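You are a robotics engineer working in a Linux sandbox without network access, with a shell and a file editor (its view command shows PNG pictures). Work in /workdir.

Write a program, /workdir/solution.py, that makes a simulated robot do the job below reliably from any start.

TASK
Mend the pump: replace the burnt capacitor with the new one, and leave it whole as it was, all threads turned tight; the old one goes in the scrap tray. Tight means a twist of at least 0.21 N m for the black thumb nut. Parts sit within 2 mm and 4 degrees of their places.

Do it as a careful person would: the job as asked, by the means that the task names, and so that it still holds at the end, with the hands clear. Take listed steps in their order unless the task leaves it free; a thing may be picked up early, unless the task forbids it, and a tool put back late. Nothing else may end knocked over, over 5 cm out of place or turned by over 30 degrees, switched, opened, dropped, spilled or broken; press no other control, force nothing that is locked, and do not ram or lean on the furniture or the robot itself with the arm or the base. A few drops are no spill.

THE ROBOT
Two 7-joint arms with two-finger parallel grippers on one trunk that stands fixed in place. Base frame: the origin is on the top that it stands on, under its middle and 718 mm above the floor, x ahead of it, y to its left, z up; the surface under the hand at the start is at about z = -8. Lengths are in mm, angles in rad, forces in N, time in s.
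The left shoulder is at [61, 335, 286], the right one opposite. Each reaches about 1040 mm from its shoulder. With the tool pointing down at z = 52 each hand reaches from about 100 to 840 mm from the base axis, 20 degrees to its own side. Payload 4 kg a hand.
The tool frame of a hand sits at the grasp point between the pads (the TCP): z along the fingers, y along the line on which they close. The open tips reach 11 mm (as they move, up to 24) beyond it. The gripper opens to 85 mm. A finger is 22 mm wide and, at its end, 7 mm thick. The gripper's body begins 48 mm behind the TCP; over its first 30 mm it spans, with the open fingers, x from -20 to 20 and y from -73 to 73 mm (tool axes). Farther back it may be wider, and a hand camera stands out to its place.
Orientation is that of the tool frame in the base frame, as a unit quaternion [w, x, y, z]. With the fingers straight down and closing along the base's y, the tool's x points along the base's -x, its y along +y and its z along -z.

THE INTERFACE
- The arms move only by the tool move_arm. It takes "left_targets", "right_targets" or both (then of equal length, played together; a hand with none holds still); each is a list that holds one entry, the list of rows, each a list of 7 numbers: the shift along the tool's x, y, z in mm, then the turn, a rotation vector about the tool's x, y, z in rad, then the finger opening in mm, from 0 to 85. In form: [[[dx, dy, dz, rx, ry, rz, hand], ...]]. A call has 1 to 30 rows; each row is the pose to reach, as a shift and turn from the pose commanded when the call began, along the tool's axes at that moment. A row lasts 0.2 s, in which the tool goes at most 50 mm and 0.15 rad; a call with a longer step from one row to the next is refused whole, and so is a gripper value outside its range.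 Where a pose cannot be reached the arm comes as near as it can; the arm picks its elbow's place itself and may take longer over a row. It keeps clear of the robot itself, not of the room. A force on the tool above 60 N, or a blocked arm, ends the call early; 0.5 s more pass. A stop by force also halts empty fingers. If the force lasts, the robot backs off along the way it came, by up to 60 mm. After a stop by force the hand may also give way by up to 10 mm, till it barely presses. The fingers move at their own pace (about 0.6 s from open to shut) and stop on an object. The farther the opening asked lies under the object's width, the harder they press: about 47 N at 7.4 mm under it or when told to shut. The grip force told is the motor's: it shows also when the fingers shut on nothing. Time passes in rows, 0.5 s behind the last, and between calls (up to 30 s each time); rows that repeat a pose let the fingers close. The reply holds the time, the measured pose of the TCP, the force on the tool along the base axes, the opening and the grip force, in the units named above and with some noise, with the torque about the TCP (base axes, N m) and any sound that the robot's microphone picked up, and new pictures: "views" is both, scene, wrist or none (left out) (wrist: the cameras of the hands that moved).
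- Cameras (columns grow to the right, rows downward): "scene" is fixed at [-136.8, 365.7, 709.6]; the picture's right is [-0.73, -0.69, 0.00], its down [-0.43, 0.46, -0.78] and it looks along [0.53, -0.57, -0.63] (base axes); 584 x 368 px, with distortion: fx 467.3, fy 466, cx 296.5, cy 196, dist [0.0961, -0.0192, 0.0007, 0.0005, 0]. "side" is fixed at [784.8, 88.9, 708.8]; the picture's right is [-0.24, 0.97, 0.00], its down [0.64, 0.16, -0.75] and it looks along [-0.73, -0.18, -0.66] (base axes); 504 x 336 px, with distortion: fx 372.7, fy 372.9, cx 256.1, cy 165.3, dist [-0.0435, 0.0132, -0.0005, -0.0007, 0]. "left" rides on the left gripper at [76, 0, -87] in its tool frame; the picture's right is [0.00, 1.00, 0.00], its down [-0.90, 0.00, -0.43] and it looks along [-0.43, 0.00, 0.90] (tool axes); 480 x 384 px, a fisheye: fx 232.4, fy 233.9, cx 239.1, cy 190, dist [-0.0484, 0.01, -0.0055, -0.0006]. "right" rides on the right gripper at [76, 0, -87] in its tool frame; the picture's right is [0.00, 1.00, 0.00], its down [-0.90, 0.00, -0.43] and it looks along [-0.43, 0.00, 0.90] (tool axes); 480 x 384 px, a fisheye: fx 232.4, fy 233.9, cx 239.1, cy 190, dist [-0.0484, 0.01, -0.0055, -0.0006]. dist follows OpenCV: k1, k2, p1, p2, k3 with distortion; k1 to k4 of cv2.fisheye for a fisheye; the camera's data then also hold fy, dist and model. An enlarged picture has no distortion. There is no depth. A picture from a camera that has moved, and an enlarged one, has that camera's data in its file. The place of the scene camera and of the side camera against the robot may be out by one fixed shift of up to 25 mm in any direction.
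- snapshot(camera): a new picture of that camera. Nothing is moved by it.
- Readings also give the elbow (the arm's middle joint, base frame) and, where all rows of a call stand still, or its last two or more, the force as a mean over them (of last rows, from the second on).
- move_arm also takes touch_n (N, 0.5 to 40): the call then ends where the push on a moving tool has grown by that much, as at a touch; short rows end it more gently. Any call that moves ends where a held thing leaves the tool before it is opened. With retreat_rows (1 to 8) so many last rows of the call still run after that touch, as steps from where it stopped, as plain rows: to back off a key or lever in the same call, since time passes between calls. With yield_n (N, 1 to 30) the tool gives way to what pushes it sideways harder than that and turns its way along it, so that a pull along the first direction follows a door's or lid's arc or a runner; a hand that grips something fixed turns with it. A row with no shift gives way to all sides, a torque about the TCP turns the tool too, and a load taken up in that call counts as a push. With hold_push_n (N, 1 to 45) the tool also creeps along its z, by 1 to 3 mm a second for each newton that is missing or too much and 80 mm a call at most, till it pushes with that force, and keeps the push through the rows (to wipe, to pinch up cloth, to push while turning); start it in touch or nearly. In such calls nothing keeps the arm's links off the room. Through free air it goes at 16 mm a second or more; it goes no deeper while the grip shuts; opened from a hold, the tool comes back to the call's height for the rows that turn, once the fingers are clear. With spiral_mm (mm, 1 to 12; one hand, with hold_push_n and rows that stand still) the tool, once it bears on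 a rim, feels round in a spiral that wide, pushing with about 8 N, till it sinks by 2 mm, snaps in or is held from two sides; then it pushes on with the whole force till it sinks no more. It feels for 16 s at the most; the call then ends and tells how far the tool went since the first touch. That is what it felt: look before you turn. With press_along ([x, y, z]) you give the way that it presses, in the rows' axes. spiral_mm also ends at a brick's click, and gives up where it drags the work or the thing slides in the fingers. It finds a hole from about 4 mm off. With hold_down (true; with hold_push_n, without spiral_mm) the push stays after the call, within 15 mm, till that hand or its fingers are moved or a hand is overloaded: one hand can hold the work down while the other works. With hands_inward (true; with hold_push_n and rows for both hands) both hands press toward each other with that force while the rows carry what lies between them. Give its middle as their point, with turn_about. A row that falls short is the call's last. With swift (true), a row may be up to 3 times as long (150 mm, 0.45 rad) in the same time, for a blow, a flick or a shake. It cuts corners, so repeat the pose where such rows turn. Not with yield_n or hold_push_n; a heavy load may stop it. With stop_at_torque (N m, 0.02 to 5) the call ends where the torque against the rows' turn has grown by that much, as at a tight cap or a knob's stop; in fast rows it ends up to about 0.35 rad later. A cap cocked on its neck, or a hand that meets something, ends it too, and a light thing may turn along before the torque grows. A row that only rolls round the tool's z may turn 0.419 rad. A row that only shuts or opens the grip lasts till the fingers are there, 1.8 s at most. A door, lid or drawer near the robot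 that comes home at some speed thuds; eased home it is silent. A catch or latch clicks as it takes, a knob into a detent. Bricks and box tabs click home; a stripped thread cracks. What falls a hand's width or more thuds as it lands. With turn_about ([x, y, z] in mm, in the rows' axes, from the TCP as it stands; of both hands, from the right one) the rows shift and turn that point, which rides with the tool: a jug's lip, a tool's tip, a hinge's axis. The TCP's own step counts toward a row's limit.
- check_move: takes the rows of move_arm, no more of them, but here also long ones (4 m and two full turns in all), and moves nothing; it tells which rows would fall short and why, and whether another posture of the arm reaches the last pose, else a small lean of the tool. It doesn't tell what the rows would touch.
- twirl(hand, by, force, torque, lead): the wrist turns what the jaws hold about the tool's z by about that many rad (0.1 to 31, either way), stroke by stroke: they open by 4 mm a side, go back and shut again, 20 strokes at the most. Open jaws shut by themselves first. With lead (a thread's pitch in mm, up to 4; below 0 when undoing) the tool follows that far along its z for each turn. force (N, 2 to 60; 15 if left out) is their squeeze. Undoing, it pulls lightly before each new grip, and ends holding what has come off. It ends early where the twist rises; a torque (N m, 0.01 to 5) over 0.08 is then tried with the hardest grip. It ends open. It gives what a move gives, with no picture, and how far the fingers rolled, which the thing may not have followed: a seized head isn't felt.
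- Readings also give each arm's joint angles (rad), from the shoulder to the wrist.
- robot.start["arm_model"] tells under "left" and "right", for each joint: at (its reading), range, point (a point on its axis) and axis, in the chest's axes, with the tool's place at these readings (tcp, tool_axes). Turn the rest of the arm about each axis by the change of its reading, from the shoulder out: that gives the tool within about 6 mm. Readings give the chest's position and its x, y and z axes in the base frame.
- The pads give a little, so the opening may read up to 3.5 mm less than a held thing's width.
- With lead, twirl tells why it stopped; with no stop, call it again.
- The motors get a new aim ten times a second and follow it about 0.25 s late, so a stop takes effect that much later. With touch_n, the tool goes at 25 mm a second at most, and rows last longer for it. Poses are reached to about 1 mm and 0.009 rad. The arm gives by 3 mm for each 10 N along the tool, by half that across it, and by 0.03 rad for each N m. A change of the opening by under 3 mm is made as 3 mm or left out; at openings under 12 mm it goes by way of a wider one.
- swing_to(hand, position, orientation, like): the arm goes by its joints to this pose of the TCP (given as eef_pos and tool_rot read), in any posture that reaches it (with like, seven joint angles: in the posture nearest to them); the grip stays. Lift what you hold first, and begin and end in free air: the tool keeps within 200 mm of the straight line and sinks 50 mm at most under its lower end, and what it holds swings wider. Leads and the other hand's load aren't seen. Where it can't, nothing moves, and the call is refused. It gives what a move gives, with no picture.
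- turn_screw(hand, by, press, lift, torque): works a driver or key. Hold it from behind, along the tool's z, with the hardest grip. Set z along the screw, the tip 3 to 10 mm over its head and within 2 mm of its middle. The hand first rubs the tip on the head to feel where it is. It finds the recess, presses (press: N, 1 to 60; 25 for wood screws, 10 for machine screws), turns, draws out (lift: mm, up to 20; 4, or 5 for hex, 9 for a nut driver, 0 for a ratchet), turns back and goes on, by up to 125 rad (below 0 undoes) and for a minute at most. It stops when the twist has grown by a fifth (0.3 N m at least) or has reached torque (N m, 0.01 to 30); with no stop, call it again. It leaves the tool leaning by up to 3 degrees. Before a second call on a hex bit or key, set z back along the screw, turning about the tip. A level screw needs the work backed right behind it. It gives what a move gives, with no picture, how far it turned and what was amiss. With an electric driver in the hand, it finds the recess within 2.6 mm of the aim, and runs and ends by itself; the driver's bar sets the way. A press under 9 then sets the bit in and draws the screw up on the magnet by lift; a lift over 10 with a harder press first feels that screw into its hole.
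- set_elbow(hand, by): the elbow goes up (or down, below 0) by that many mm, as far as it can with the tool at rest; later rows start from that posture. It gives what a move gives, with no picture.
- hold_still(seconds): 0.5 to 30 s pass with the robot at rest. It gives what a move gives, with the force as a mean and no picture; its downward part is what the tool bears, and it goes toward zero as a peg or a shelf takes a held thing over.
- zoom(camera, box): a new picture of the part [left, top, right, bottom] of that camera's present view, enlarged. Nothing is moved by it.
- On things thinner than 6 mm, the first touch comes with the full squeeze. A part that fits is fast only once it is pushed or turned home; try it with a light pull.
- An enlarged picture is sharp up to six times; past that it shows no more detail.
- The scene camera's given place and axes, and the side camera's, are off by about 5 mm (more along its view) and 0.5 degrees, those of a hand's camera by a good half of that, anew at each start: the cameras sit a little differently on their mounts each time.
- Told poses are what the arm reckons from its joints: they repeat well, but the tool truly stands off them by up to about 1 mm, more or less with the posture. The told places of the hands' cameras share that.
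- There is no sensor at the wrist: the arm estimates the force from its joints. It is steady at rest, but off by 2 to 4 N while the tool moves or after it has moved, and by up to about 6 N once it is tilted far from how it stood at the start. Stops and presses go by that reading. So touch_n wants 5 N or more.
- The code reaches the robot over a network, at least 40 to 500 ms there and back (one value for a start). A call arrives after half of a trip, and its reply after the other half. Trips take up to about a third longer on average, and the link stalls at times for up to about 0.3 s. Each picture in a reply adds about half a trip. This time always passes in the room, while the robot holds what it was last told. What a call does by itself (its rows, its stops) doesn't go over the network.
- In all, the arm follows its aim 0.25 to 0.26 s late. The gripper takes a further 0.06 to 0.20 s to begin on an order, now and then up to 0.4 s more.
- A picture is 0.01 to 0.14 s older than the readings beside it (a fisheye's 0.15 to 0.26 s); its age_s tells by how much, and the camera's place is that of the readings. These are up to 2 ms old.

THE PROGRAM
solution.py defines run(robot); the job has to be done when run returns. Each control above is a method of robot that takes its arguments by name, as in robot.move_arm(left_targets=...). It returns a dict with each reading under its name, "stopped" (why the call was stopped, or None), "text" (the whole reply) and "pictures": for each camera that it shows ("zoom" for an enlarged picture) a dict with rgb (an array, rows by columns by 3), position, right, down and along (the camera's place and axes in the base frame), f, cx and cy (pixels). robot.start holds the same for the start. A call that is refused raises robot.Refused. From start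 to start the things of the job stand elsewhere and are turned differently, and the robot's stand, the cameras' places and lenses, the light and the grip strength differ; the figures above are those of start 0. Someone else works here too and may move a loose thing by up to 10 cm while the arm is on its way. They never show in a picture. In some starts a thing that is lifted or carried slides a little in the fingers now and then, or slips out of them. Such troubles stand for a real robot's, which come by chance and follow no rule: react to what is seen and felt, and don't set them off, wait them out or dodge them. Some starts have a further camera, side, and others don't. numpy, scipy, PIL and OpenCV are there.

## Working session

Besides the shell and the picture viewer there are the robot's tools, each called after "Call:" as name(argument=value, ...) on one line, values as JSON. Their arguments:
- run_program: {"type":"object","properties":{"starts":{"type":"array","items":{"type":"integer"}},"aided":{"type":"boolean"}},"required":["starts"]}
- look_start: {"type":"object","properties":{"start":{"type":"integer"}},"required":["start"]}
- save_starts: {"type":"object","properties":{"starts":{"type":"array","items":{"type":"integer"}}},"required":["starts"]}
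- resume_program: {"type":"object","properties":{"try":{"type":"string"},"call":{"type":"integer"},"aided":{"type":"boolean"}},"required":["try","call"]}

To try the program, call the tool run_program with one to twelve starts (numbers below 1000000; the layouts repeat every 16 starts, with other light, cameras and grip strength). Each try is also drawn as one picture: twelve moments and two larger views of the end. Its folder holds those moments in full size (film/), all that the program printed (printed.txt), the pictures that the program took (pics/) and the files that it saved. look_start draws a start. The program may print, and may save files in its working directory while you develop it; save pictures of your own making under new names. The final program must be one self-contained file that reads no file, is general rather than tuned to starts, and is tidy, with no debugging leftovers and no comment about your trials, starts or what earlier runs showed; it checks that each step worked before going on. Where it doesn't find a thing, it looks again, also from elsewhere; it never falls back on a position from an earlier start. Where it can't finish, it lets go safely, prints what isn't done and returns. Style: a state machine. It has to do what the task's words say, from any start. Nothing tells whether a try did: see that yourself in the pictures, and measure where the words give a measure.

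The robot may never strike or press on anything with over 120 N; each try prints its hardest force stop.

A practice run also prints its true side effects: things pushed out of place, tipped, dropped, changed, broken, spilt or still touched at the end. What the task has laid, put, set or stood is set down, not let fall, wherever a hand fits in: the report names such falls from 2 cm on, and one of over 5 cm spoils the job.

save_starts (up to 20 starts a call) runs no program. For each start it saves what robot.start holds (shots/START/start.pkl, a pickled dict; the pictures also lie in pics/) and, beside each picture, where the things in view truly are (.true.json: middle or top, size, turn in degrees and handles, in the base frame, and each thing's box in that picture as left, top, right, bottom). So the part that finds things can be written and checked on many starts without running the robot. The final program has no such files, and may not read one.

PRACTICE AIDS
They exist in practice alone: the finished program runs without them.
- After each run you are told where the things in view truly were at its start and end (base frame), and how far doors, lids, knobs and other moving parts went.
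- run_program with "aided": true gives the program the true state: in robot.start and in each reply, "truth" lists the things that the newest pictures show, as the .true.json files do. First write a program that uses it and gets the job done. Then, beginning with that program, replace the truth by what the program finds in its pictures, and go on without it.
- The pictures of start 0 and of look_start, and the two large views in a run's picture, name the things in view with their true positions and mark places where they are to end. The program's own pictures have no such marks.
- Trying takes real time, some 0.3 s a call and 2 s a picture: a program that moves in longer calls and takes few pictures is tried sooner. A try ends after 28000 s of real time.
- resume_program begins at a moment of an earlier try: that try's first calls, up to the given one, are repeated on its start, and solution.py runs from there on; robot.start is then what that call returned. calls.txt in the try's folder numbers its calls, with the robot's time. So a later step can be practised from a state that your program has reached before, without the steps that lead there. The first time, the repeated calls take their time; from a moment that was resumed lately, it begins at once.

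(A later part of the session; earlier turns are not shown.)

```bash
cd /workdir && wc -l src/*.py && cat src/80_job.py
```

```text
  146 src/10_geom.py
  104 src/20_arm.py
  322 src/30_motion.py
   64 src/40_eye.py
   74 src/45_parts.py
  274 src/50_see.py
   83 src/55_find.py
  288 src/70_bench.py
   80 src/75_grasps.py
  587 src/80_job.py
 2022 total


# ---------------------------------------------------------------- the job

TIGHT = 0.42        # N m asked of the last turn, well over the 0.21 N m that count as tight
HOLD_DOWN = 35.0    # N on the board while the old capacitor is pulled
MOST_STEPS, MOST_TRIES = 100, 8
ON_THE_PUMP = ("nut", "cover", "stud", *CANS)


class Job(Bench):
    """Each state does one step, checks it and names the next state."""

    def __init__(self, robot):
        super().__init__(robot)
        self.done, self.failures = set(), collections.Counter()
        self.trouble, self.afresh, self.checked_width = None, False, 0.0

    def work(self, state="survey"):
        for steps in itertools.count():
            self.rig.whim = 5.0 * self.failures[state]
            try:
                state = getattr(self, state if steps < MOST_STEPS else "give_up")()
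            except Trouble as trouble:
                print(f"{state}: {trouble}")
                self.failures[state] += 1
                self.trouble, self.afresh = trouble, self.failures[state] % 3 == 0
                state = "recover" if self.failures[state] < MOST_TRIES else "give_up"
            if state is None:
                return

    def next_step(self):
        """The state that follows from what is on the pump and in the hands."""
        arm, closing = self.holder, "new" in self.fitted
        for state in ("survey", "measure"):
            if state not in self.done:
                return state
        if arm.holds == "nut":
            return "start_nut" if closing and arm.grasp[2, 2] < -0.99 else "park_nut"
        if arm.holds == "cover":
            return "fit_cover" if closing else "park_cover"
        if arm.holds == "old":
            return "scrap_old"
        if arm.holds == "new":
            return "check_blades" if arm is self.main and arm.grasp[2, 2] < -0.85 else "relay_new"
        if closing and "press_home" not in self.done:
            return "press_home"
        if closing:
            return "tighten" if "nut" in self.fitted else "take_nut" if "cover" in self.fitted else "take_cover"
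        for name, state in (("nut", "unscrew"), ("cover", "take_cover"), ("old", "pull_old")):
            if name in self.fitted:
                return state
        return "pick_new" if "check_tray" in self.done else "pick_old"

    @property
    def holder(self):
        return self.helper if self.helper.holds else self.main

    # -- when a step has failed

    def recover(self):
        """Brings the hands into free air, sees what they still hold, and looks for what is missing.

        A load that sits badly, or with which a step keeps failing, is put down, to be taken afresh."""
        lost = self.trouble.name if isinstance(self.trouble, Missing) else None
        if lost:
            self.misses.append((lost, self.middle(lost)))
        for arm in (self.helper, self.main):
            if arm.holds and (not arm.squeezes or arm.width < arm.held_width - 3):
                lost, arm.holds, arm.load = arm.holds, None, ()
                self.note_fall(lost, arm.pose @ arm.grasp)
            elif arm.holds in self.fitted or (arm.holds and arm.holds == arm.other.holds):
                self.let_go(arm)
            self.back_off(arm)
            if arm.holds and (not self.check_grasp(arm) or self.afresh):
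                self.rest(arm.other)
                self.park(arm, leeway=15)
        if lost:
            self.search(lost)
        elif isinstance(self.trouble, Barred) and not self.holder.holds and self.helper.eye.correction.any():
            self.main, self.helper = self.helper, self.main
        return self.next_step()

    def give_up(self):
        for arm in self.rig.arms:
            for self.rig.whim in (0, 10, 20):
                with contextlib.suppress(Trouble):
                    if arm.holds in self.fitted:
                        self.let_go(arm)
                    self.back_off(arm)
                    if arm.holds and arm.squeezes:
                        self.check_grasp(arm)
                        self.park(arm, leeway=8 + self.rig.whim)
                    self.rest(arm)
        steps = {"the old capacitor is not in the scrap tray": "check_tray" in self.done,
                 "the new capacitor is not fitted": "press_home" in self.done,
                 "the cover is not on": "cover" in self.fitted,
                 "the nut is not tight": "tighten" in self.done}
        print("Not done:", "; ".join(step for step, done in steps.items() if not done) or "the hands are not at rest")

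    # -- finding everything

    def survey(self):
        self.rig.table, again = -5.0, self.failures["survey"]
        offset = 70 * heading(2.0 * again) * bool(again)
        self.rest(self.main)
        for arm in (self.helper, self.main):
            for x, y, yaw, lean in ((260, 130, math.pi, 0), (330, 40, 0, 0), (230, 140, 0, -0.35), (380, 560, 0, 0)):
                T = downward(offset * (y < 500) + (x, y * arm.side, 420), yaw)
                with contextlib.suppress(Barred):
                    arm.travel([T @ spin(lean * Y), T @ spin(0.6 * Z), T @ spin(-0.6 * Z)], 85)
                    self.views.append(arm.eye.look())
        self.find_pump()
        points = landmarks(self.views)
        free = np.minimum(self.rig.distance(points, ("leaflet",)), self.rig.trunk_distance(points)) > 30
        leaflet = find_leaflet(points[free & (np.abs(points[:, 2] - 140) < 125)], self.rig.table, self.middle("pump"))
        if leaflet is not None:
            self.note("leaflet", leaflet)
            self.footprints += list(apply(leaflet, oblong(0 * X, 0.9 * LEAFLET_WIDTH, 0))[:, :2])
        for name in ("tray", "block", "new"):
            height = self.rig.table + (CAN_RADIUS if name == "new" else LOOKS[name].middle[2])
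            for T in self.sightings(name, self.views, height)[:1]:
                self.note(name, T)
                self.footprints += list((self.middle(name) + ring(LOOKS[name].width / 2, n=8))[:, :2])
        for name in ("tray", "new") + ("leaflet", "block") * (not again):
            if name not in self.places:
                raise Trouble(f"the {name} is nowhere to be seen")
        self.done.add("survey")
        return "measure"

    def find_pump(self):
        """Looks closer at what may be the cover until the warning sign turns up."""
        for T in self.sightings("cover", self.views, self.rig.table + PUMP_HEIGHT):
            point = apply(T, LOOKS["cover"].middle)
            arm = self.looker(point)
            with contextlib.suppress(Barred):
                self.face(arm, point, (230, 280), 0)
                cover = level_cover(arm.eye.zoom(point, 80), point[2], self.size, 8.0)
                if cover is not None:
                    self.footprints += list(apply(cover, oblong(-10 * X, 220, 108))[:, :2])
                    return self.note_pump(cover)
        raise Trouble("the pump is nowhere to be seen")

    def ease(self, arm):
        """How well the arm can do the work at the pump and the tray, with the other arm helping."""
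        pump, new = self.places["pump"], self.places["new"]
        places, costs = scrap_places(self.places["tray"], self.size)
        tasks = [(arm, *cover_grasps(pump, self.size)), (arm, nut_grasps(pump, self.size), 0),
                 (arm, *self.pulling_grasps(arm)), (arm, places @ top_grasps(np.eye(4), self.size)[0][0], costs / 3)]
        tasks += [(arm.other, *lying_grasps(can, self.size, "foot")[:2]) for can in (new, reversed_can(new, self.size))]
        ratings = [(hand.rate(poses, 45, ("tray", "table", *ON_THE_PUMP)) - costs).max() for hand, poses, costs in tasks]
        return np.maximum(ratings, [-150] * 4 + [-30] * 2).sum()

    def measure(self):
        """Each hand looks at the warning sign from all round, to learn its camera's place and the pump's."""
        self.helper, self.main = sorted(self.rig.arms, key=self.ease)
        for arm in (self.helper, self.main):
            self.rest(arm.other)
            if not self.circle(arm) and (arm is self.main or not self.failures["measure"]):
                raise Missing("cover")
        self.done.add("measure")
        return "unscrew"

    def circle(self, arm):
        """Tells whether the hand saw the sign well enough."""
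        sign = functools.partial(self.middle, "cover")
        axes = downward(sign() + 60 * Z, 0)
        axes = (axes @ spin(-arm.chain.solve(axes)[0][0, 6] * arm.chain.sense * Z))[:3, :3]
        order, sights, miss = arm.chain.sense * (-1 if arm.joints[6] > 0 else 1), [], np.inf
        for roll, height, lean in ((-2.4, 170, 0 * X), (-1.6, 100, 0.4 * Y), (-0.8, 60, 0 * X), (-0.5, 75, -0.4 * X),
                                   (0.3, 75, 0.4 * X), (0.8, 60, 0 * X), (1.6, 75, -0.3 * Y), (2.4, 60, 0 * X)):
            away = np.cross(unit(sign() - arm.chain.shoulder), Z)
            ways = list(itertools.product((0, 50, 100), (0, 0.35, 0.7, 1.0, -0.35)))
            poses = [pose(sign(), turn(slant * away) @ axes) @ spin(roll * order * Z) @ spin(lean) @ shift(z=-height - more)
                     for more, slant in ways]
            try:
                arm.travel(arm.ranked(poses, 85, np.abs(ways) @ (0.2, 40), back=0), 85)
            except Barred:
                continue
            view = arm.eye.zoom(sign(), 45)
            corners = sign_near(view, self.places["pump"], self.size)
            if corners is not None:
                sights.append((view, corners))
            if corners is not None and len(sights) > 1:
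                cover, size, miss = calibrate(arm.eye, sights, self.places["pump"], self.size)
                if miss < 1.2:
                    self.size, self.rig.table = size, cover[2, 3] - PUMP_HEIGHT * size
                    self.note_pump(cover)
        if len(sights) < 5 or miss > 1.2:
            arm.eye.correction = np.zeros(6)
        return arm.eye.correction.any()

    # -- opening the pump

    def for_turning(self, poses, way, room=1.5):
        """Of the tool poses at the nut, those first that leave the wrist room to turn that way."""
        chain = self.main.chain
        costs = 6 * np.abs(chain.solve(poses)[0][:, 6] + room * way * chain.sense)
        return self.main.ranked(poses, 45, costs, ON_THE_PUMP)

    def nut_height(self, view):
        """How far over the cover the view shows the nut on the stud."""
        pump = self.places["pump"]
        nut, found = self.fit("nut", [view], pump @ shift(z=1), [0.6, 0.6, 2.5, 0.01, 0.01, 0.2], 3)
        if found < PLAIN - 0.1:
            raise Trouble("the nut is not to be seen on the stud")
        return nut[2, 3] - pump[2, 3]

    def reach_nut(self, way):
        """Brings the open hand round the nut on the stud."""
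        arm = self.main
        self.see_cover(arm, self.for_turning(nut_grasps(self.places["pump"], self.size), way)[0])
        nut = self.places["pump"] @ shift(z=np.clip(self.nut_height(arm.eye.zoom(self.middle("nut"), 30)) - 1, 0, 7))
        self.reach(arm, self.for_turning(nut_grasps(nut, self.size), way)[0], 45)

    def leave_nut(self):
        self.main.grip(50)
        self.main.advance(-50)

    def turn_nut(self, way, torque, *reports):
        """Turns the nut until the robot gives one of the reports. An arm that has wound itself up starts anew."""
        arm = self.main
        for _ in range(10):
            if gap(arm.pose, self.places["pump"])[0] > 45:
                self.reach_nut(way)
            text = arm.act("twirl", by=25.0 * way, force=25.0, lead=1.0 * way, torque=torque)["text"]
            if any(report in text for report in reports):
                return
            if arm.wound:
                self.leave_nut()
        raise Trouble(f"the nut does not come {'tight' if way > 0 else 'off'}")

    def unscrew(self):
        arm = self.main
        self.turn_nut(-1, 0.7, "come off")
        self.fitted.remove("nut")
        self.hold(arm, "nut", inverse(nut_grasps(np.eye(4), self.size)[0]))
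        arm.opening = 0.0
        arm.advance(-25)
        self.check_grasp(arm)
        return "park_nut"

    def park_nut(self):
        self.park(self.holder)
        return self.next_step()

    def take_cover(self):
        """From the pump or from the table; from there, with the hold that is known to suit the pump."""
        arm = self.main

        def grasps():
            poses, costs = cover_grasps(self.places["cover"], self.size)
            costs = costs - arm.rate(cover_grasps(self.places["pump"], self.size)[0], 75, ON_THE_PUMP).clip(-100)
            return arm.ranked(poses, 75, costs, ("cover", "stud", *CANS))

        self.see_cover(arm, grasps()[0])
        self.reach(arm, grasps()[0], 75)
        self.take(arm, "cover", COVER_WIDTH * self.size, 5.0)
        arm.rise(12, 3)
        self.fitted.discard("cover")
        arm.rise((COVER_HEIGHT + STUD_HEIGHT) * self.size + 4, 12)
        return self.next_step()

    def park_cover(self):
        self.park(self.holder)
        return self.next_step()

    # -- the old capacitor

    def press_approaches(self, arm):
        poses, costs = presses(self.places["pump"], self.size)
        return shift(z=6) @ arm.ranked(poses, 0, costs, ("nut", "cover") * ("cover" in self.fitted), 45, True) @ shift(z=-45)

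    def pulling_grasps(self, arm):
        """Grasps of the old capacitor and their costs, which are high if the other hand then has no way to the board."""
        poses, costs = top_grasps(self.socket, self.size)
        ratings = arm.rate(poses, 44, ON_THE_PUMP) - costs
        for i in np.argsort(-ratings)[:min(4, np.isfinite(ratings).sum())]:
            with arm.supposed_at(poses[i], 30), arm.other.supposed_at(self.rests(arm.other)[0], 0), contextlib.suppress(Barred):
                arm.other.way(self.press_approaches(arm.other), 0, ON_THE_PUMP)
                costs[i] -= 100
                break
        return poses, costs + 100

    def hold_down(self):
        """The helper presses on the board, for the pump is light enough to come up with the capacitor."""
        arm = self.helper
        arm.grip(0)
        T = arm.travel(self.press_approaches(arm), within=1.0) @ shift(z=45)
        if arm.meets(T, 12) or not arm.feel(shift(z=-20) @ T, 1.5, 9):
            raise Trouble("the helping hand does not find the board")
        arm.play([arm.aim] * 8, hold_push_n=HOLD_DOWN, hold_down=True, press_along=(-arm.aim[2, :3]).tolist())
        return T

    def pull_old(self):
        arm = self.main
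        self.rest(arm.other)
        poses, costs = self.pulling_grasps(arm)
        grasp = inverse(self.socket) @ arm.travel(arm.ranked(poses, 44, costs, ("old", "stud")) @ shift(z=-55), 85)
        self.see(arm, "pump")
        self.reach(arm, self.socket @ grasp @ shift(z=55), 44)
        try:
            self.take(arm, "old", 2 * CAN_RADIUS * self.size)
        except Trouble:
            if self.rig.has_heard("pop"):       # it has come out before, so it has slipped and fallen off the pump
                self.fitted.remove("old")
                self.note_fall("old", self.socket)
            raise Missing("old") from None
        press = self.hold_down()
        seated, unloaded = arm.aim, arm.reading("wrist_force")[2]
        arm.rise(26, 2)
        if arm.reading("wrist_force")[2] < unloaded - 10:
            arm.go(seated, step=2)
            raise Trouble("the old capacitor does not come out")
        self.fitted.remove("old")
        self.helper.go(press, step=5)
        self.helper.advance(-45)
        arm.rise(60, 15)
        self.rest(self.helper)
        return "scrap_old"

    def see_tray(self, arm):
        self.face(arm, self.middle("tray"), (130, 200), 70)
        self.see(arm, "tray")

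    def scrap_old(self):
        arm = self.holder
        self.see_tray(arm)
        places, costs = scrap_places(self.places["tray"], self.size)
        if abs(arm.grasp[2, 2]) < 0.7:
            places, costs = np.array([self.places["tray"] @ lying(18 * Z, yaw) for yaw in ROLLS]) @ self.upside(arm), 0
        self.lower(arm, arm.ranked(places @ inverse(arm.grasp), 45, costs, ("tray", "table")))
        return "check_tray"

    def check_tray(self):
        arm = self.looker(self.middle("tray"))
        self.see_tray(arm)
        view = arm.eye.zoom(self.middle("tray"), 70)
        inside = apply(self.places["tray"], np.mgrid[-36:37:2, -32:33:2, 16:17].reshape(3, -1).T)
        if not np.diff(np.nanpercentile(sample(brownness(view), view.project(inside)), [35, 94])) > 0.17:
            raise Missing("old")
        self.done.add("check_tray")
        return "pick_new"

    def pick_old(self):
        if np.linalg.norm((self.middle("old") - self.middle("tray"))[:2]) < 35:
            self.done.add("check_tray")
        else:
            self.pick("old", [(arm, "across", 0) for arm in self.rig.arms])
        return self.next_step()

    # -- the new capacitor

    def pick(self, name, ways):
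        """Picks a lying capacitor up in the best of the ways (arm, kind of grasp, cost); tells the kind."""
        arm, ignore = self.looker(self.middle(name)), (name, "table")
        self.face(arm, self.middle(name), (90, 140, 200))
        self.see(arm, name)
        for _ in range(3):
            can, options = self.places[name], []
            for arm, way, cost in ways:
                poses, costs, width = lying_grasps(can, self.size, way)
                rating = (arm.rate(poses, width + 14, ignore, 48) - costs).max() - cost
                options.append((rating + self.rig.whim * self.rig.dice.random(), arm, way, poses, costs, width))
            _, arm, way, poses, costs, width = max(options, key=lambda option: option[0])
            self.rest(arm.other)
            T = arm.travel(arm.ranked(poses, width + 14, costs, ignore, 48) @ shift(z=-48), width + 14) @ shift(z=48)
            self.see(arm, name)
            distance, angle = gap(can, self.places[name])
            if distance < 6 and angle < 0.12:
                self.reach(arm, self.places[name] @ inverse(can) @ T, width + 14, back=48)
                self.take(arm, name, width)
                arm.advance(-48, 12)
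                self.check_grasp(arm)
                return way
        raise Missing(name)

    def pick_new(self):
        ways = [(arm, way, cost) for arm in self.rig.arms for way, cost in (("across", 25), ("ends", 35))]
        return "hand_over" if self.pick("new", [(self.helper, "foot", 0), *ways]) == "foot" else "relay_new"

    def relay_new(self):
        """Lays the capacitor where the helper can take it by its foot."""
        arm, rolls = self.holder, np.array([0, 0.3, -0.3, 0.6, -0.6])
        self.rest(arm.other)
        spots, costs = self.free_spots(self.helper, self.middle("pump") * (1, 0.5, 1) + 80 * X, 120)
        cans = np.array([lying(spot + CAN_RADIUS * self.size * Z, yaw) for spot in spots for yaw in ROLLS])
        grasps, grasp_costs, width = lying_grasps(cans[0], self.size, "foot")
        foot = inverse(cans[0]) @ grasps[grasp_costs.argmin()]
        costs = np.repeat(costs, len(ROLLS)) - self.helper.rate(shift(z=20) @ cans @ foot, width + 14, ("table",))
        poses = cans[:, None] @ [spin(roll * Z) for roll in rolls] @ self.upside(arm) @ inverse(arm.grasp)
        self.lower(arm, arm.ranked(poses, arm.width + 14, np.add.outer(costs, 25 * np.abs(rolls)).ravel(), ("table",)))
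        return "pick_new"

    def meetings(self, offer, grasps):
        """Poses of the capacitor in mid-air, the best first, that suit the helper at offer and the main hand at one
        of the grasps; both are given in the capacitor's frame."""
        level = inverse(frame((0, 0, 0), Z, offer[:3, 2]))
        places = np.array(list(itertools.product((200, 270, 340, 410), (-200, -100, 0, 100, 200), (170, 250, 330))))
        cans, costs = [], []
        for place, safe in zip(places, self.inland(places) > 0):
            for azimuth, lean, roll in itertools.product((1.1, 1.57, 2.0), (0.7, 1.0), (0, 0.4, -0.4)):
                axis = math.sin(lean) * heading(azimuth * self.main.side) + math.cos(lean) * Z
                cans.append(frame(place, axis, -Z) @ spin(roll * Z) @ level)
                costs.append(0.03 * place[2] + 5 * abs(roll) + 10 * (not safe))
        costs = costs - self.main.rate(np.array(cans)[:, None] @ grasps, 50, back=90).reshape(len(cans), -1).max(1)
        return self.helper.ranked(np.array(cans) @ offer, 50, costs, back=90) @ inverse(offer)

    def read_blades(self, arm, views):
        """Puts the roll of the capacitor in the hand right, by views that are given in the hand's frame."""
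        rolled, plain = fit_blades(views, arm.grasp, self.size)
        if plain < PLAIN_BLADES:
            raise Trouble("the capacitor's blades are not to be seen")
        arm.grasp = rolled

    def hand_over(self):
        giver, taker = self.helper, self.main
        poses, costs = top_grasps(self.socket, self.size)
        grasp = inverse(self.socket) @ taker.ranked(poses, 44, costs, ("stud",))[0]
        grasps = np.array([spin((roll + CAN_FLAT) * Z) @ grasp for roll in (0, math.pi)])
        self.read_blades(giver, [giver.eye.zoom(apply(giver.pose @ giver.grasp, 10 * Z), 35).within(giver.pose)])
        giver.travel(self.meetings(inverse(giver.grasp), grasps) @ inverse(giver.grasp))
        self.check_grasp(giver)
        can = giver.pose @ giver.grasp
        grasp = inverse(can) @ taker.travel(taker.ranked(can @ grasps, 50, back=90) @ shift(z=-85), 50) @ shift(z=85)
        taker.go(can @ grasp @ shift(z=-35))
        can, found = self.fit("new", [taker.eye.zoom(apply(can, 25 * Z), 40)], can, [2, 2, 2, 0.02, 0.02, 1e-4], 6)
        if found < PLAIN - 0.15:
            raise Trouble("the new capacitor is not to be seen in the helping hand")
        self.places["new"] = can
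        taker.go(can @ grasp @ shift(z=-28), within=0.7)
        if taker.meets(can @ grasp):
            raise Trouble("the hands met")
        self.take(taker, "new", 2 * CAN_RADIUS * self.size)
        giver.holds, giver.load = None, ()
        giver.grip(55)
        giver.advance(-60)
        return "check_blades"

    def check_blades(self):
        """The helper looks from two sides at the blades of the capacitor in the main hand."""
        arm, looker, views = self.main, self.helper, []
        self.checked_width = arm.width
        stance = frame(55 * X - 35 * Z, -X, -Z)
        grasps = np.array([spin(roll * Z) for roll in ROLLS]) @ inverse(arm.grasp)
        if gap(looker.pose, arm.pose)[0] > 200:
            can = self.meetings(stance, grasps)[0]
            arm.travel(arm.ranked(can @ grasps, 50, back=0))
        else:
            can = arm.pose @ arm.grasp
            can = frame(can[:3, 3], can[:3, 2], -looker.pose[:3, 2])
        looker.travel(looker.ranked([can @ spin(roll * Z) @ stance for roll in (0, 0.4, -0.4)], 70, np.arange(3), back=0), 70)
        for wanted in (0, 1.0):
            toward = (inverse(arm.pose @ arm.grasp) @ looker.pose)[:3, 3]
            rolls = wrap(bearing(toward) + np.array([wanted, -wanted, wanted + math.pi, math.pi - wanted]))
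            poses = [arm.pose @ arm.grasp @ spin(roll * Z) @ inverse(arm.grasp) for roll in rolls]
            with contextlib.suppress(Barred):
                arm.travel(arm.ranked(poses, 40, 5 * np.abs(rolls), back=0, other=True))
            views.append(looker.eye.zoom(apply(arm.pose @ arm.grasp, 15 * Z), 38).within(arm.pose))
        if not self.check_grasp(arm, views):
            raise Trouble("the new capacitor is not to be seen in the hand")
        self.read_blades(arm, views)
        return "plug_in"

    def plug_in(self):
        """Touches the board beside the slots to learn its height, feels for the slots and starts the blades in them."""
        arm, depth = self.main, BLADE_LENGTH * self.size
        poses = np.array([self.socket @ spin(roll * Z) @ inverse(arm.grasp) for roll in (0, math.pi)])
        T = arm.ranked(poses, 40, 3 * poses[:, :3, 0] @ self.socket[:3, 0], ("stud", "pump"))[0]
        home = inverse(self.socket) @ T @ arm.grasp
        self.peer(arm, self.middle("pump"), T, 35, 135)
        self.see(arm, "pump")
        arm.travel(shift(z=75) @ self.socket @ home @ inverse(arm.grasp))
        self.check_slide(arm)
        if abs(arm.width - self.checked_width) > 0.25:
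            raise Trouble("the new capacitor has rolled in the fingers")
        T = self.socket @ home @ inverse(arm.grasp)
        T[2, 3] = arm.peck(pose(-4.5 * self.socket[:3, 0]) @ T, depth + 8, -5)[2] - depth
        arm.rise(5)
        self.rig.heard.clear()
        arm.seat(T, depth, depth - 1.7, 1.0)
        arm.press(T[2, 3] - 2, 26.0, "snap")
        self.let_go(arm)
        self.fitted.add("new")
        self.note("new", self.socket)
        arm.advance(-55)
        return "press_home"

    def press_home(self):
        """The contacts may take more force than the grip can carry, so the shut fingers press on the top."""
        arm = self.main
        if not self.rig.has_heard("snap"):
            poses, costs = top_grasps(self.socket, self.size)
            top = apply(self.socket, CAN_LENGTH * self.size * Z)
            poses = arm.ranked([tips_on(top, T) for T in poses], 0, costs, ("stud", "new"))
            arm.grip(0)
            T = shift(z=-30) @ arm.travel(shift(z=30) @ poses)
            arm.peck(T, BLADE_LENGTH + 6, -10)
            arm.press(T[2, 3] - 4, 54.0, "snap")
            proud = arm.pose[2, 3] - T[2, 3]
            arm.rise(45)
            if not self.rig.has_heard("snap") and abs(proud) > 2:
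                raise Trouble("the new capacitor does not go home")
        self.done.add("press_home")
        return "take_cover"

    # -- closing the pump

    def fit_cover(self):
        arm, lift = self.main, (COVER_HEIGHT + STUD_HEIGHT) * self.size
        self.peer(arm, self.middle("pump"), self.places["pump"] @ inverse(arm.grasp), 85, 150)
        self.see(arm, "pump")
        pump = self.places["pump"]
        arm.travel(shift(z=lift + 25) @ pump @ inverse(arm.grasp))
        self.check_slide(arm)
        T = pump @ inverse(arm.grasp)
        arm.go(shift(z=lift + 5) @ T, within=0.7)
        if arm.meets(shift(z=18) @ T, 9):
            raise Trouble("the cover meets something on its way down")
        arm.seat(T, 13.0, 2.2, 0.8)
        self.let_go(arm)
        arm.advance(-50)
        self.note("cover", pump)
        self.see_cover(arm, T)
        distance, angle = gap(self.places["cover"], pump)
        if distance > 3 or angle > 0.03:
            raise Trouble("the cover does not sit on the pump")
        self.fitted.add("cover")
        return "take_nut"

    def take_nut(self):
        arm = self.main

        def grasps():
            return arm.ranked(nut_grasps(self.places["nut"], self.size), 50, ignore=("nut", "table"))

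        self.peer(arm, self.middle("nut"), grasps()[0], 10, 60)
        self.see(arm, "nut")
        self.reach(arm, grasps()[0], 50)
        self.take(arm, "nut", NUT_WIDTH * self.size)
        arm.advance(-50, 15)
        return "start_nut"

    def start_nut(self):
        """Gives the nut its first turn without letting go, and tries with a light pull whether it has caught."""
        arm, rim = self.main, STUD_HEIGHT * self.size

        def homes():
            return self.for_turning(np.array([self.places["pump"] @ spin(roll * Z) @ inverse(arm.grasp) for roll in ROLLS]), 1, 2.4)

        self.see_cover(arm, homes()[0])
        home = shift(z=-40) @ arm.travel(shift(z=40) @ homes()) @ arm.grasp
        if self.check_grasp(arm) and arm.grasp[2, 2] > -0.99:
            return "park_nut"
        T = home @ inverse(arm.grasp)
        arm.go(shift(z=rim + 4) @ T, step=15, within=0.4)
        if not arm.feel(shift(z=-3) @ T, 0.8, 6):
            raise Trouble("the nut does not find the stud")
        about = arm.aim @ arm.grasp
        arm.play([about @ spin(-0.14 * k * Z) @ inverse(arm.grasp) for k in range(1, 31)], hold_push_n=6.0)
        if not arm.tug():
            raise Trouble("the nut has not caught the thread")
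        self.let_go(arm, 16)
        self.fitted.add("nut")
        nut = upright(self.places["nut"][:3, 3], bearing(arm.aim[:3, 0]))
        arm.go(nut_grasps(nut, self.size)[0], step=5, within=0.7)
        return "tighten"

    def tighten(self):
        """The twist is read only roughly, so it has to rise twice, and the nut has to be seen down on the cover."""
        arm = self.main
        for _ in range(2):
            self.turn_nut(1, TIGHT, "torque asked for", "turns too hard")
        self.leave_nut()
        self.see_cover(arm, arm.aim)
        if self.nut_height(arm.eye.zoom(self.middle("nut"), 30)) > 3.5:
            raise Trouble("the nut is not down on the cover")
        self.done.add("tighten")
        return "finish"

    def finish(self):
        for arm in self.rig.arms:
            self.rest(arm)


def run(robot):
    Job(robot).work()
```

```bash
cd /workdir && cat src/70_bench.py src/75_grasps.py
```

```text
# ---------------------------------------------------------------- finding, taking and putting things

ROLLS = np.arange(12) * math.pi / 6
CANS = ("old", "new")
PLAIN, PLAIN_BLADES = 0.45, 0.35        # how much of a thing's edges has to be found


def lying(middle, yaw):
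    """The pose of a capacitor that lies with its middle there."""
    return frame(middle, heading(yaw), Z) @ shift(z=-LOOKS["new"].middle[2])


class Bench:
    """Knows where the things are, and how the hands look at them, take them and put them down."""

    def __init__(self, robot):
        self.rig = Rig(robot)
        self.main, self.helper = self.rig.arms
        self.size = 1.0
        self.places, self.fitted = {}, {"nut", "cover", "old"}
        self.views, self.misses = [arm.eye.first for arm in self.rig.arms], []
        self.footprints = [point[:2] for foot in (0 * X, *(arm.chain.shoulder for arm in self.rig.arms))
                           for point in foot + ring(50, n=8)]

    # -- where things are

    @property
    def socket(self):
        return self.places["pump"] @ pose(SOCKET * self.size)

    def middle(self, name):
        return apply(self.places[name], LOOKS[name].middle * self.size)

    def note(self, name, T):
        self.places[name] = T
        self.rig.solids[name] = solids_of(name, T, 1.0 if name in ("tray", "block", "leaflet") else self.size)

    def note_pump(self, T):
        for name in ("pump", "stud", *self.fitted):
            self.note(name, self.socket if name in CANS else T)

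    def note_seen(self, name, T):
        if name == "pump" or name in self.fitted:
            self.note_pump(T)
        else:
            self.note(name, T)

    def note_fall(self, name, T):
        """Notes a thing that left the hand at T as lying on the table below."""
        foot = np.array([*T[:2, 3], self.rig.table])
        if name in self.fitted:
            self.note_pump(self.places["pump"])
        elif name in CANS:
            self.note(name, lying(foot + CAN_RADIUS * self.size * Z, 0))
        else:
            self.note(name, upright(foot + COVER_HEIGHT * self.size * (name == "cover") * Z, bearing(T[:3, 0])))

    def inland(self, points):
        """How far the points lie within the ring of things that are known to stand on the table."""
        hull = cv2.convexHull(np.float32(self.footprints))
        return np.array([cv2.pointPolygonTest(hull, (float(p[0]), float(p[1])), True) for p in points])

    # -- looking

    def rests(self, arm):
        return arm.ranked([downward(arm.berth, yaw) for yaw in ROLLS], 85)

    def rest(self, arm):
        """Takes the arm out of the other's way."""
        rests = self.rests(arm)
        if gap(arm.pose, rests[0])[0] > 30:
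            arm.travel(rests)

    def stances(self, point, heights, ahead=0.0):
        """Tool poses from which the camera sees the point, and what each costs."""
        poses, costs = [], []
        for yaw, height in itertools.product(ROLLS, heights):
            for lean in (0 * X, 0.35 * X, -0.35 * X, 0.35 * Y, -0.35 * Y, 0.7 * X, -0.7 * X, 0.7 * Y, -0.7 * Y):
                poses.append(downward(point, yaw) @ spin(lean) @ shift(x=-ahead, z=-height))
                costs.append(20 * np.linalg.norm(lean) + 0.08 * (height - heights[0]))
        poses = np.array(poses)
        sights = (poses @ self.main.eye.mount)[:, :3, 3] - point
        marks = point + sights[:, None] * np.linspace(0.25, 1, 10)[:, None]
        free = np.min([self.rig.distance(marks, (*CANS, "nut", "stud"))] + [s.distance(marks) for s in MAST], (0, 2))
        return poses, costs + 2 * np.clip(20 - free, 0, 35)

    def face(self, arm, point, heights=(70, 130, 200), ahead=15.0):
        """Brings the hand to where its camera sees the point."""
        poses, costs = self.stances(point, heights, ahead)
        self.rest(arm.other)
        arm.travel(arm.ranked(poses, 85, costs, back=0), None if arm.holds else 85)

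    def peer(self, arm, point, T, ahead, height):
        """The same for a hand that is to stay turned as in T; the point comes to lie ahead of the fingers."""
        poses = [pose(point, T[:3, :3]) @ shift(x=-ahead, z=-height - more) for more in (0, 40, 80)]
        self.rest(arm.other)
        try:
            arm.travel(arm.ranked(poses, arm.width, np.array([0, 8, 16]), back=0))
        except Barred:
            self.face(arm, point, (height, height + 60), ahead)

    def looker(self, point):
        """The hand that is best placed to look at the point."""
        poses, costs = self.stances(point, (70, 130, 200))
        return max(self.rig.arms, key=lambda arm: (arm.rate(poses, 85) - costs).max() - 20 * bool(arm.holds))

    def fit(self, name, views, T, spread, slack, pivot=None):
        return EdgeFit(name, views, T, self.size, spread, pivot).best(slack)

    def sightings(self, name, views, height=None):
        """Poses that the thing may have, by the oblongs in the views that nothing known hides; the likeliest first."""
        look, height = LOOKS[name], self.middle(name)[2] if height is None else height
        ignore = self.rig.solids if height > self.rig.table + 100 else (name, "tray", "block", "nut", *CANS)
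        votes = []
        for view in views:
            own = patches(view, look, height, self.size)
            rays = np.linspace(own * (1, 1, 0) + height * Z, view.pose[:3, 3], 40)
            votes.append(own[self.rig.distance(rays, ignore).min(0) > -6])
        found = []
        for T, weight in candidates(votes, height, 0.35 * look.radius):
            misses = sum(name == what and np.linalg.norm(T[:3, 3] - lead) < 20 for what, lead in self.misses)
            yaw = bearing(T[:3, 0]) + math.pi * (T[:3, 0] @ self.places.get(name, T)[:3, 0] < 0)
            if weight > 1.5 and np.hypot(*T[:2, 3]) < 900:
                found.append((weight * 0.5 ** misses, lying(T[:3, 3], yaw) if name in CANS
                              else upright(T[:3, 3], yaw) @ pose(-look.middle * self.size)))
        return [T for _, T in sorted(found, key=lambda sighting: -sighting[0])]

    def recognise(self, name, view, T):
        """The true pose of a thing that the view is to show near T, or None if it does not."""
        if name == "cover":
            cover = level_cover(view, T[2, 3], self.size, 1.5)
            if cover is not None or "cover" in self.fitted:
                return cover
            T, found = self.fit(name, [view], T, [6, 6, 6, 0.1, 0.1, 0.1], 10)
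        elif name == "pump":
            T, found = self.fit("board" if self.fitted else "socket", [view], T, [6, 6, 0.3, 1e-4, 1e-4, 0.06], 8)
        elif name == "nut":
            T, found = self.fit(name, [view], T, [6, 6, 2, 0.01, 0.01, 0.2], 10)
        elif name in CANS:
            middle = apply(T, LOOKS[name].middle * self.size)
            T = lying((*middle[:2], self.rig.table + CAN_RADIUS * self.size + 1), bearing(T[:3, 2]))
            for _ in range(2):
                T, found = self.fit(name, [view], frame(T[:3, 3], T[:3, 2], Z), [3, 6, 6, 0.2, 0.12, 1e-4], 10)
            ends = sorted((T, reversed_can(T, self.size)), key=lambda end: gap(end, view.pose)[0])
            near, far = (fit_blades([view], end, self.size)[1] for end in ends)
            T = ends[0 if 2 * near - far > 0.48 else 1]     # blades at the far end may be hidden
        else:
            return next((seen for seen in self.sightings(name, [view]) if gap(seen, T)[0] < 130), None)
        return T if found > PLAIN else None

    def see(self, arm, name):
        """Notes just where the thing is, looking from where the hand is."""
        T = self.recognise(name, arm.eye.zoom(self.middle(name), LOOKS[name].radius), self.places[name])
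        if T is None:
            raise Missing(name)
        self.note_seen(name, T)

    def see_cover(self, arm, T):
        """Looks at the cover with the hand turned as in T."""
        self.peer(arm, self.middle("cover"), T, 35 if arm.holds else 18, 75)
        self.see(arm, "cover")

    def search(self, name):
        """Looks for the thing in ever wider rings round where it was, and more closely at what may be it."""
        if name == "pump" or name in self.fitted:
            name = "cover" if "cover" in self.fitted else "pump"
        last, views, tried = self.middle(name), [], []
        for offset in (0 * X, *ring(80, n=4), *ring(180, n=7), None):
            if offset is None:
                views += self.views
            else:
                with contextlib.suppress(Barred):
                    arm = self.looker(last + offset)
                    self.face(arm, last + offset, (160, 240, 320), 40)
                    views.append(arm.eye.zoom(last + offset, 100 if name == "nut" else 140))
            for T in self.sightings(name, views)[:3] if views else ():
                point = apply(T, LOOKS[name].middle * self.size)
                if all(np.linalg.norm(point - lead) > 15 for lead in tried):
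                    tried.append(point)
                    with contextlib.suppress(Barred):
                        arm = self.looker(point)
                        self.face(arm, point, ahead=70 if arm.holds else 15)
                        T = self.recognise(name, arm.eye.zoom(point, LOOKS[name].radius + 5), T)
                        if T is not None:
                            return self.note_seen(name, T)
        raise Missing(name)

    # -- taking and putting

    def hold(self, arm, name, grasp):
        arm.holds, arm.grasp, arm.held_width = name, grasp, arm.width
        arm.load = balls_of(name, grasp, self.size)
        self.rig.solids.pop(name, None)

    def reach(self, arm, T, opening, back=50.0):
        """The open hand goes to the pose; it feels its way over the last stretch."""
        arm.travel(T @ shift(z=-back), opening, within=0.7)
        if arm.meets(T):
            raise Trouble(f"the {arm.name} hand met something on its way in")

    def take(self, arm, name, width, squeeze=85.0):
        """Shuts the hand on the thing, which has to be about that wide."""
        arm.grip(width - squeeze)
        if not (arm.squeezes and abs(arm.width - width) < 4.5):
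            raise Trouble(f"the {arm.name} hand has no proper hold of the {name}")
        self.hold(arm, name, inverse(arm.pose) @ self.places[name])

    def check_grasp(self, arm, views=()):
        """Looks how the load sits in the hand, also in the given views of it; tells whether it was plain to see."""
        roll, radius = {"nut": (0.2, 30), "cover": (0.02, 60)}.get(arm.holds, (0.05 * abs(arm.grasp[0, 2]) + 1e-4, 45))
        views = [arm.eye.zoom(apply(arm.pose, arm.load[:, :3].mean(0)), radius).within(arm.pose), *views]

        def fit(grasp, slide):
            return self.fit(arm.holds, views, grasp, [slide, 1.5, slide, 0.04, 0.04 * slide, roll], 7, np.eye(4))

        grasp, found = fit(arm.grasp, 3)
        swung = [fit(shift(z=8) @ spin(angle * Y) @ shift(z=-8) @ arm.grasp, 4) for angle in (-0.5, -0.17, 0.17, 0.5)]
        slid, plainer = fit(max(swung, key=lambda result: result[1] * (gap(result[0], arm.grasp)[0] < 25))[0], 2)
        if plainer > found + 0.03:
            grasp, found = slid, plainer
        if found > PLAIN - 0.05:
            self.hold(arm, arm.holds, grasp)
        return found > PLAIN - 0.05

    def check_slide(self, arm):
        """The same for a grasp that is known well: the look counts only if it shows that the load has slid."""
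        known = arm.grasp
        self.check_grasp(arm)
        distance, angle = gap(known, arm.grasp)
        if distance < 1.5 and angle < 0.04:
            arm.grasp = known

    def let_go(self, arm, spread=12.0):
        """Opens the hand and notes where its load stays."""
        self.note(arm.holds, arm.pose @ arm.grasp)
        arm.holds, arm.load = None, ()
        arm.grip(arm.width + spread)

    def free_spots(self, arm, near, count=80):
        """The free places on the table that suit the arm best, and what each costs."""
        spots = np.array([(*(near[:2] + offset), self.rig.table)
                          for offset in np.mgrid[-390:391:30, -390:391:30].reshape(2, -1).T])
        spots = spots[self.inland(spots) > -10]
        room = np.minimum(self.rig.distance(spots + 15 * Z), self.rig.trunk_distance(spots + 50 * Z))
        costs = (0.04 * np.linalg.norm(spots - near, axis=1) + 0.3 * np.clip(90 - room, 0, None)
                 + 0.3 * np.clip(50 - self.inland(spots), 0, None))
        costs -= arm.rate([downward(spot + 40 * Z, 0) for spot in spots], 0, self.rig.solids, 0).clip(-25)
        best = np.argsort(costs)[:count]
        return spots[best], costs[best]

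    def upside(self, arm):
        """The roll that turns a lying capacitor's held side up."""
        return inverse(frame((0, 0, 0), Z, -arm.grasp[2, :3]))

    def lower(self, arm, poses, leeway=8.0):
        """Sets the load down where the first of the tool poses with a free way puts it, and lets go once it stands."""
        T = shift(z=-45) @ arm.travel(shift(z=45) @ poses)
        if arm.meets(shift(z=leeway) @ T):
            raise Trouble(f"something is in the way of the {arm.holds}")
        if not arm.feel(shift(z=-leeway - 2) @ T):
            raise Trouble(f"the {arm.holds} finds nothing to stand on")
        self.let_go(arm)
        arm.rise(50)

    def park(self, arm, leeway=8.0):
        """Sets the load down on a free spot near the pump."""
        spots, costs = self.free_spots(arm, self.places["pump"][:3, 3])
        if arm.holds in CANS:
            rest = lying(CAN_RADIUS * self.size * Z, 0) @ self.upside(arm)
        else:
            rest = pose(np.multiply((-COVER_MIDDLE, 0, COVER_HEIGHT), self.size * (arm.holds == "cover")))
        poses = [upright(spot, yaw) @ rest @ inverse(arm.grasp) for spot in spots for yaw in ROLLS]
        self.lower(arm, arm.ranked(poses, 85, np.repeat(costs, len(ROLLS)), ("table",), other=True)[::3], leeway)

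    def back_off(self, arm):
        """Draws the hand out from among the things, a loaded one upward, and then away from the robot."""
        if not arm.holds and arm.squeezes:
            arm.grip(arm.width + 12)
        for _ in range(4):
            if arm.gaps(arm.joints, arm.width)[0] < 15:
                arm.play(line(arm.aim, shift(z=25) @ arm.aim if arm.holds else arm.aim @ shift(z=-25), 5))
        for _ in range(3):
            poses = [pose(20 * way) @ arm.aim for way in (0 * X, X, -X, Y, -Y, Z)]
            best = arm.clearance(arm.chain.solve(poses, arm.joints)[0], arm.width).clip(None, 10).round().argmax()
            if best:
                arm.play(line(arm.aim, poses[best], 5))


# ---------------------------------------------------------------- how the hands hold things

NUT_GRIP, COVER_GRIP, CAN_GRIP = 13.5, 28.0, 18.0     # how far the finger tips reach down each thing
LEANS = (0, 0.2, -0.2, 0.35, -0.35)                  # about the line on which the fingers close


def from_above(T, size, top, grip, width, rolls, leans=(0,)):
    """Tool poses that take a thing by its top, which is a point in its own frame; and what each costs."""
    ways = np.array(list(itertools.product(rolls, leans)))
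    T = T @ pose(top * size - grip * size * Z)
    poses = [T @ downward(2 * abs(lean) * Z, roll) @ spin(lean * Y) @ shift(z=-finger_reach(width * size)) for roll, lean in ways]
    return np.array(poses), 40 * np.abs(ways[:, 1]) + 3 * (ways[:, 0] != rolls[0])


def nut_grasps(T, size):
    return from_above(T, size, NUT_HEIGHT * Z, NUT_GRIP, NUT_WIDTH, ROLLS)[0]


def cover_grasps(T, size):
    return from_above(T, size, COVER_MIDDLE * X, COVER_GRIP, COVER_WIDTH, (math.pi, 0), LEANS)


def top_grasps(T, size):
    return from_above(T, size, CAN_LENGTH * Z, CAN_GRIP, 2 * CAN_RADIUS, (math.pi, 0), LEANS)


def lying_grasps(can, size, way):
    """Tool poses that take a lying capacitor, what each costs, and how wide it is between the fingers.

    The ways: "foot" is across it near the blades with the camera on their side, so that the other hand can take
    it by its top; "across" is anywhere across it; "ends" is from the blades' tips to its top."""
    axis, radius = can[:3, 2], CAN_RADIUS * size
    width, least_depth = ((CAN_LENGTH + BLADE_LENGTH) * size, 7) if way == "ends" else (2 * radius, 3)
    if way == "foot":
        ways = [(12, -axis, lean) for lean in (0, 0.2, 0.45, 0.7)]
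    else:
        places, side = ((12, 24, 36), axis) if way == "across" else ([(CAN_LENGTH - BLADE_LENGTH) / 2], np.cross(axis, Z))
        ways = itertools.product(places, (side, -side), np.linspace(-1, 1, 11 if way == "across" else 25))
    tips = oblong(finger_reach(width) * Z, 22, width + 26)
    poses, costs = [], []
    for place, camera_side, lean in ways:
        for tilt in (0,) if way == "ends" else (0, -0.2, 0.2, -0.35, 0.35):
            for depth in range(11, least_depth - 1, -2):
                T = (frame(apply(can, place * size * Z), -Z, camera_side) @ spin(tilt * X) @ spin(-lean * Y)
                     @ shift(z=depth - finger_reach(width)))
                if apply(T, tips)[:, 2].min() > can[2, 3] - radius + 2:
                    poses.append(T)
                    costs.append(10 * abs(lean - 0.1) + 20 * abs(tilt) + 0.8 * (11 - depth))
    return np.array(poses), np.array(costs), width


def tips_on(point, T):
    """The tool pose, turned as T is, at which the shut finger tips rest on the point."""
    corners = oblong(finger_reach(0) * Z, 22, 14) @ T[:3, :3].T
    return pose(point - corners[corners[:, 2] < corners[:, 2].min() + 1].mean(0), T[:3, :3])


def presses(pump, size):
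    """Tool poses at which shut finger tips hover 5 mm over the board, and what each costs.

    The nearer to the socket they press, the better they keep the pump from tipping."""
    poses, costs = [], []
    for spot in ((-6, 17), (-6, -17), (6, 16), (6, -16), (14, 0), (15, 12), (15, -12)):
        for azimuth, lean, roll in itertools.product(np.arange(-5, 6) * math.pi / 8, (0.6, 0.8, 1.0, 1.2), ROLLS[::3]):
            T = frame((0, 0, 0), -math.cos(lean) * Z - math.sin(lean) * heading(azimuth), Z) @ spin(roll * Z)
            poses.append(pump @ tips_on(size * np.array([*spot, BOARD[2]]) + 5 * Z, T))
            costs.append(0.25 * spot[0] + 0.2 * abs(spot[1]))
    return np.array(poses), np.array(costs)


def scrap_places(tray, size):
    """Poses of a capacitor whose foot is on the tray's floor, so that it lies down in the tray; and their costs."""
    points, poses, costs = np.vstack([can_points(size), *blade_points(size)]), [], []
    for lean, toward, roll in itertools.product((0.75, 0.5, 0.25), ROLLS, (0, math.pi)):
        T = spin(toward * Z) @ shift(x=-23) @ spin(lean * Y) @ shift(z=BLADE_LENGTH) @ spin(roll * Z)
        poses.append(tray @ shift(z=3 - apply(T, points)[:, 2].min()) @ T)
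        costs.append(10 * math.sin(toward) ** 2 - 20 * lean)
    return np.array(poses), np.array(costs)
```

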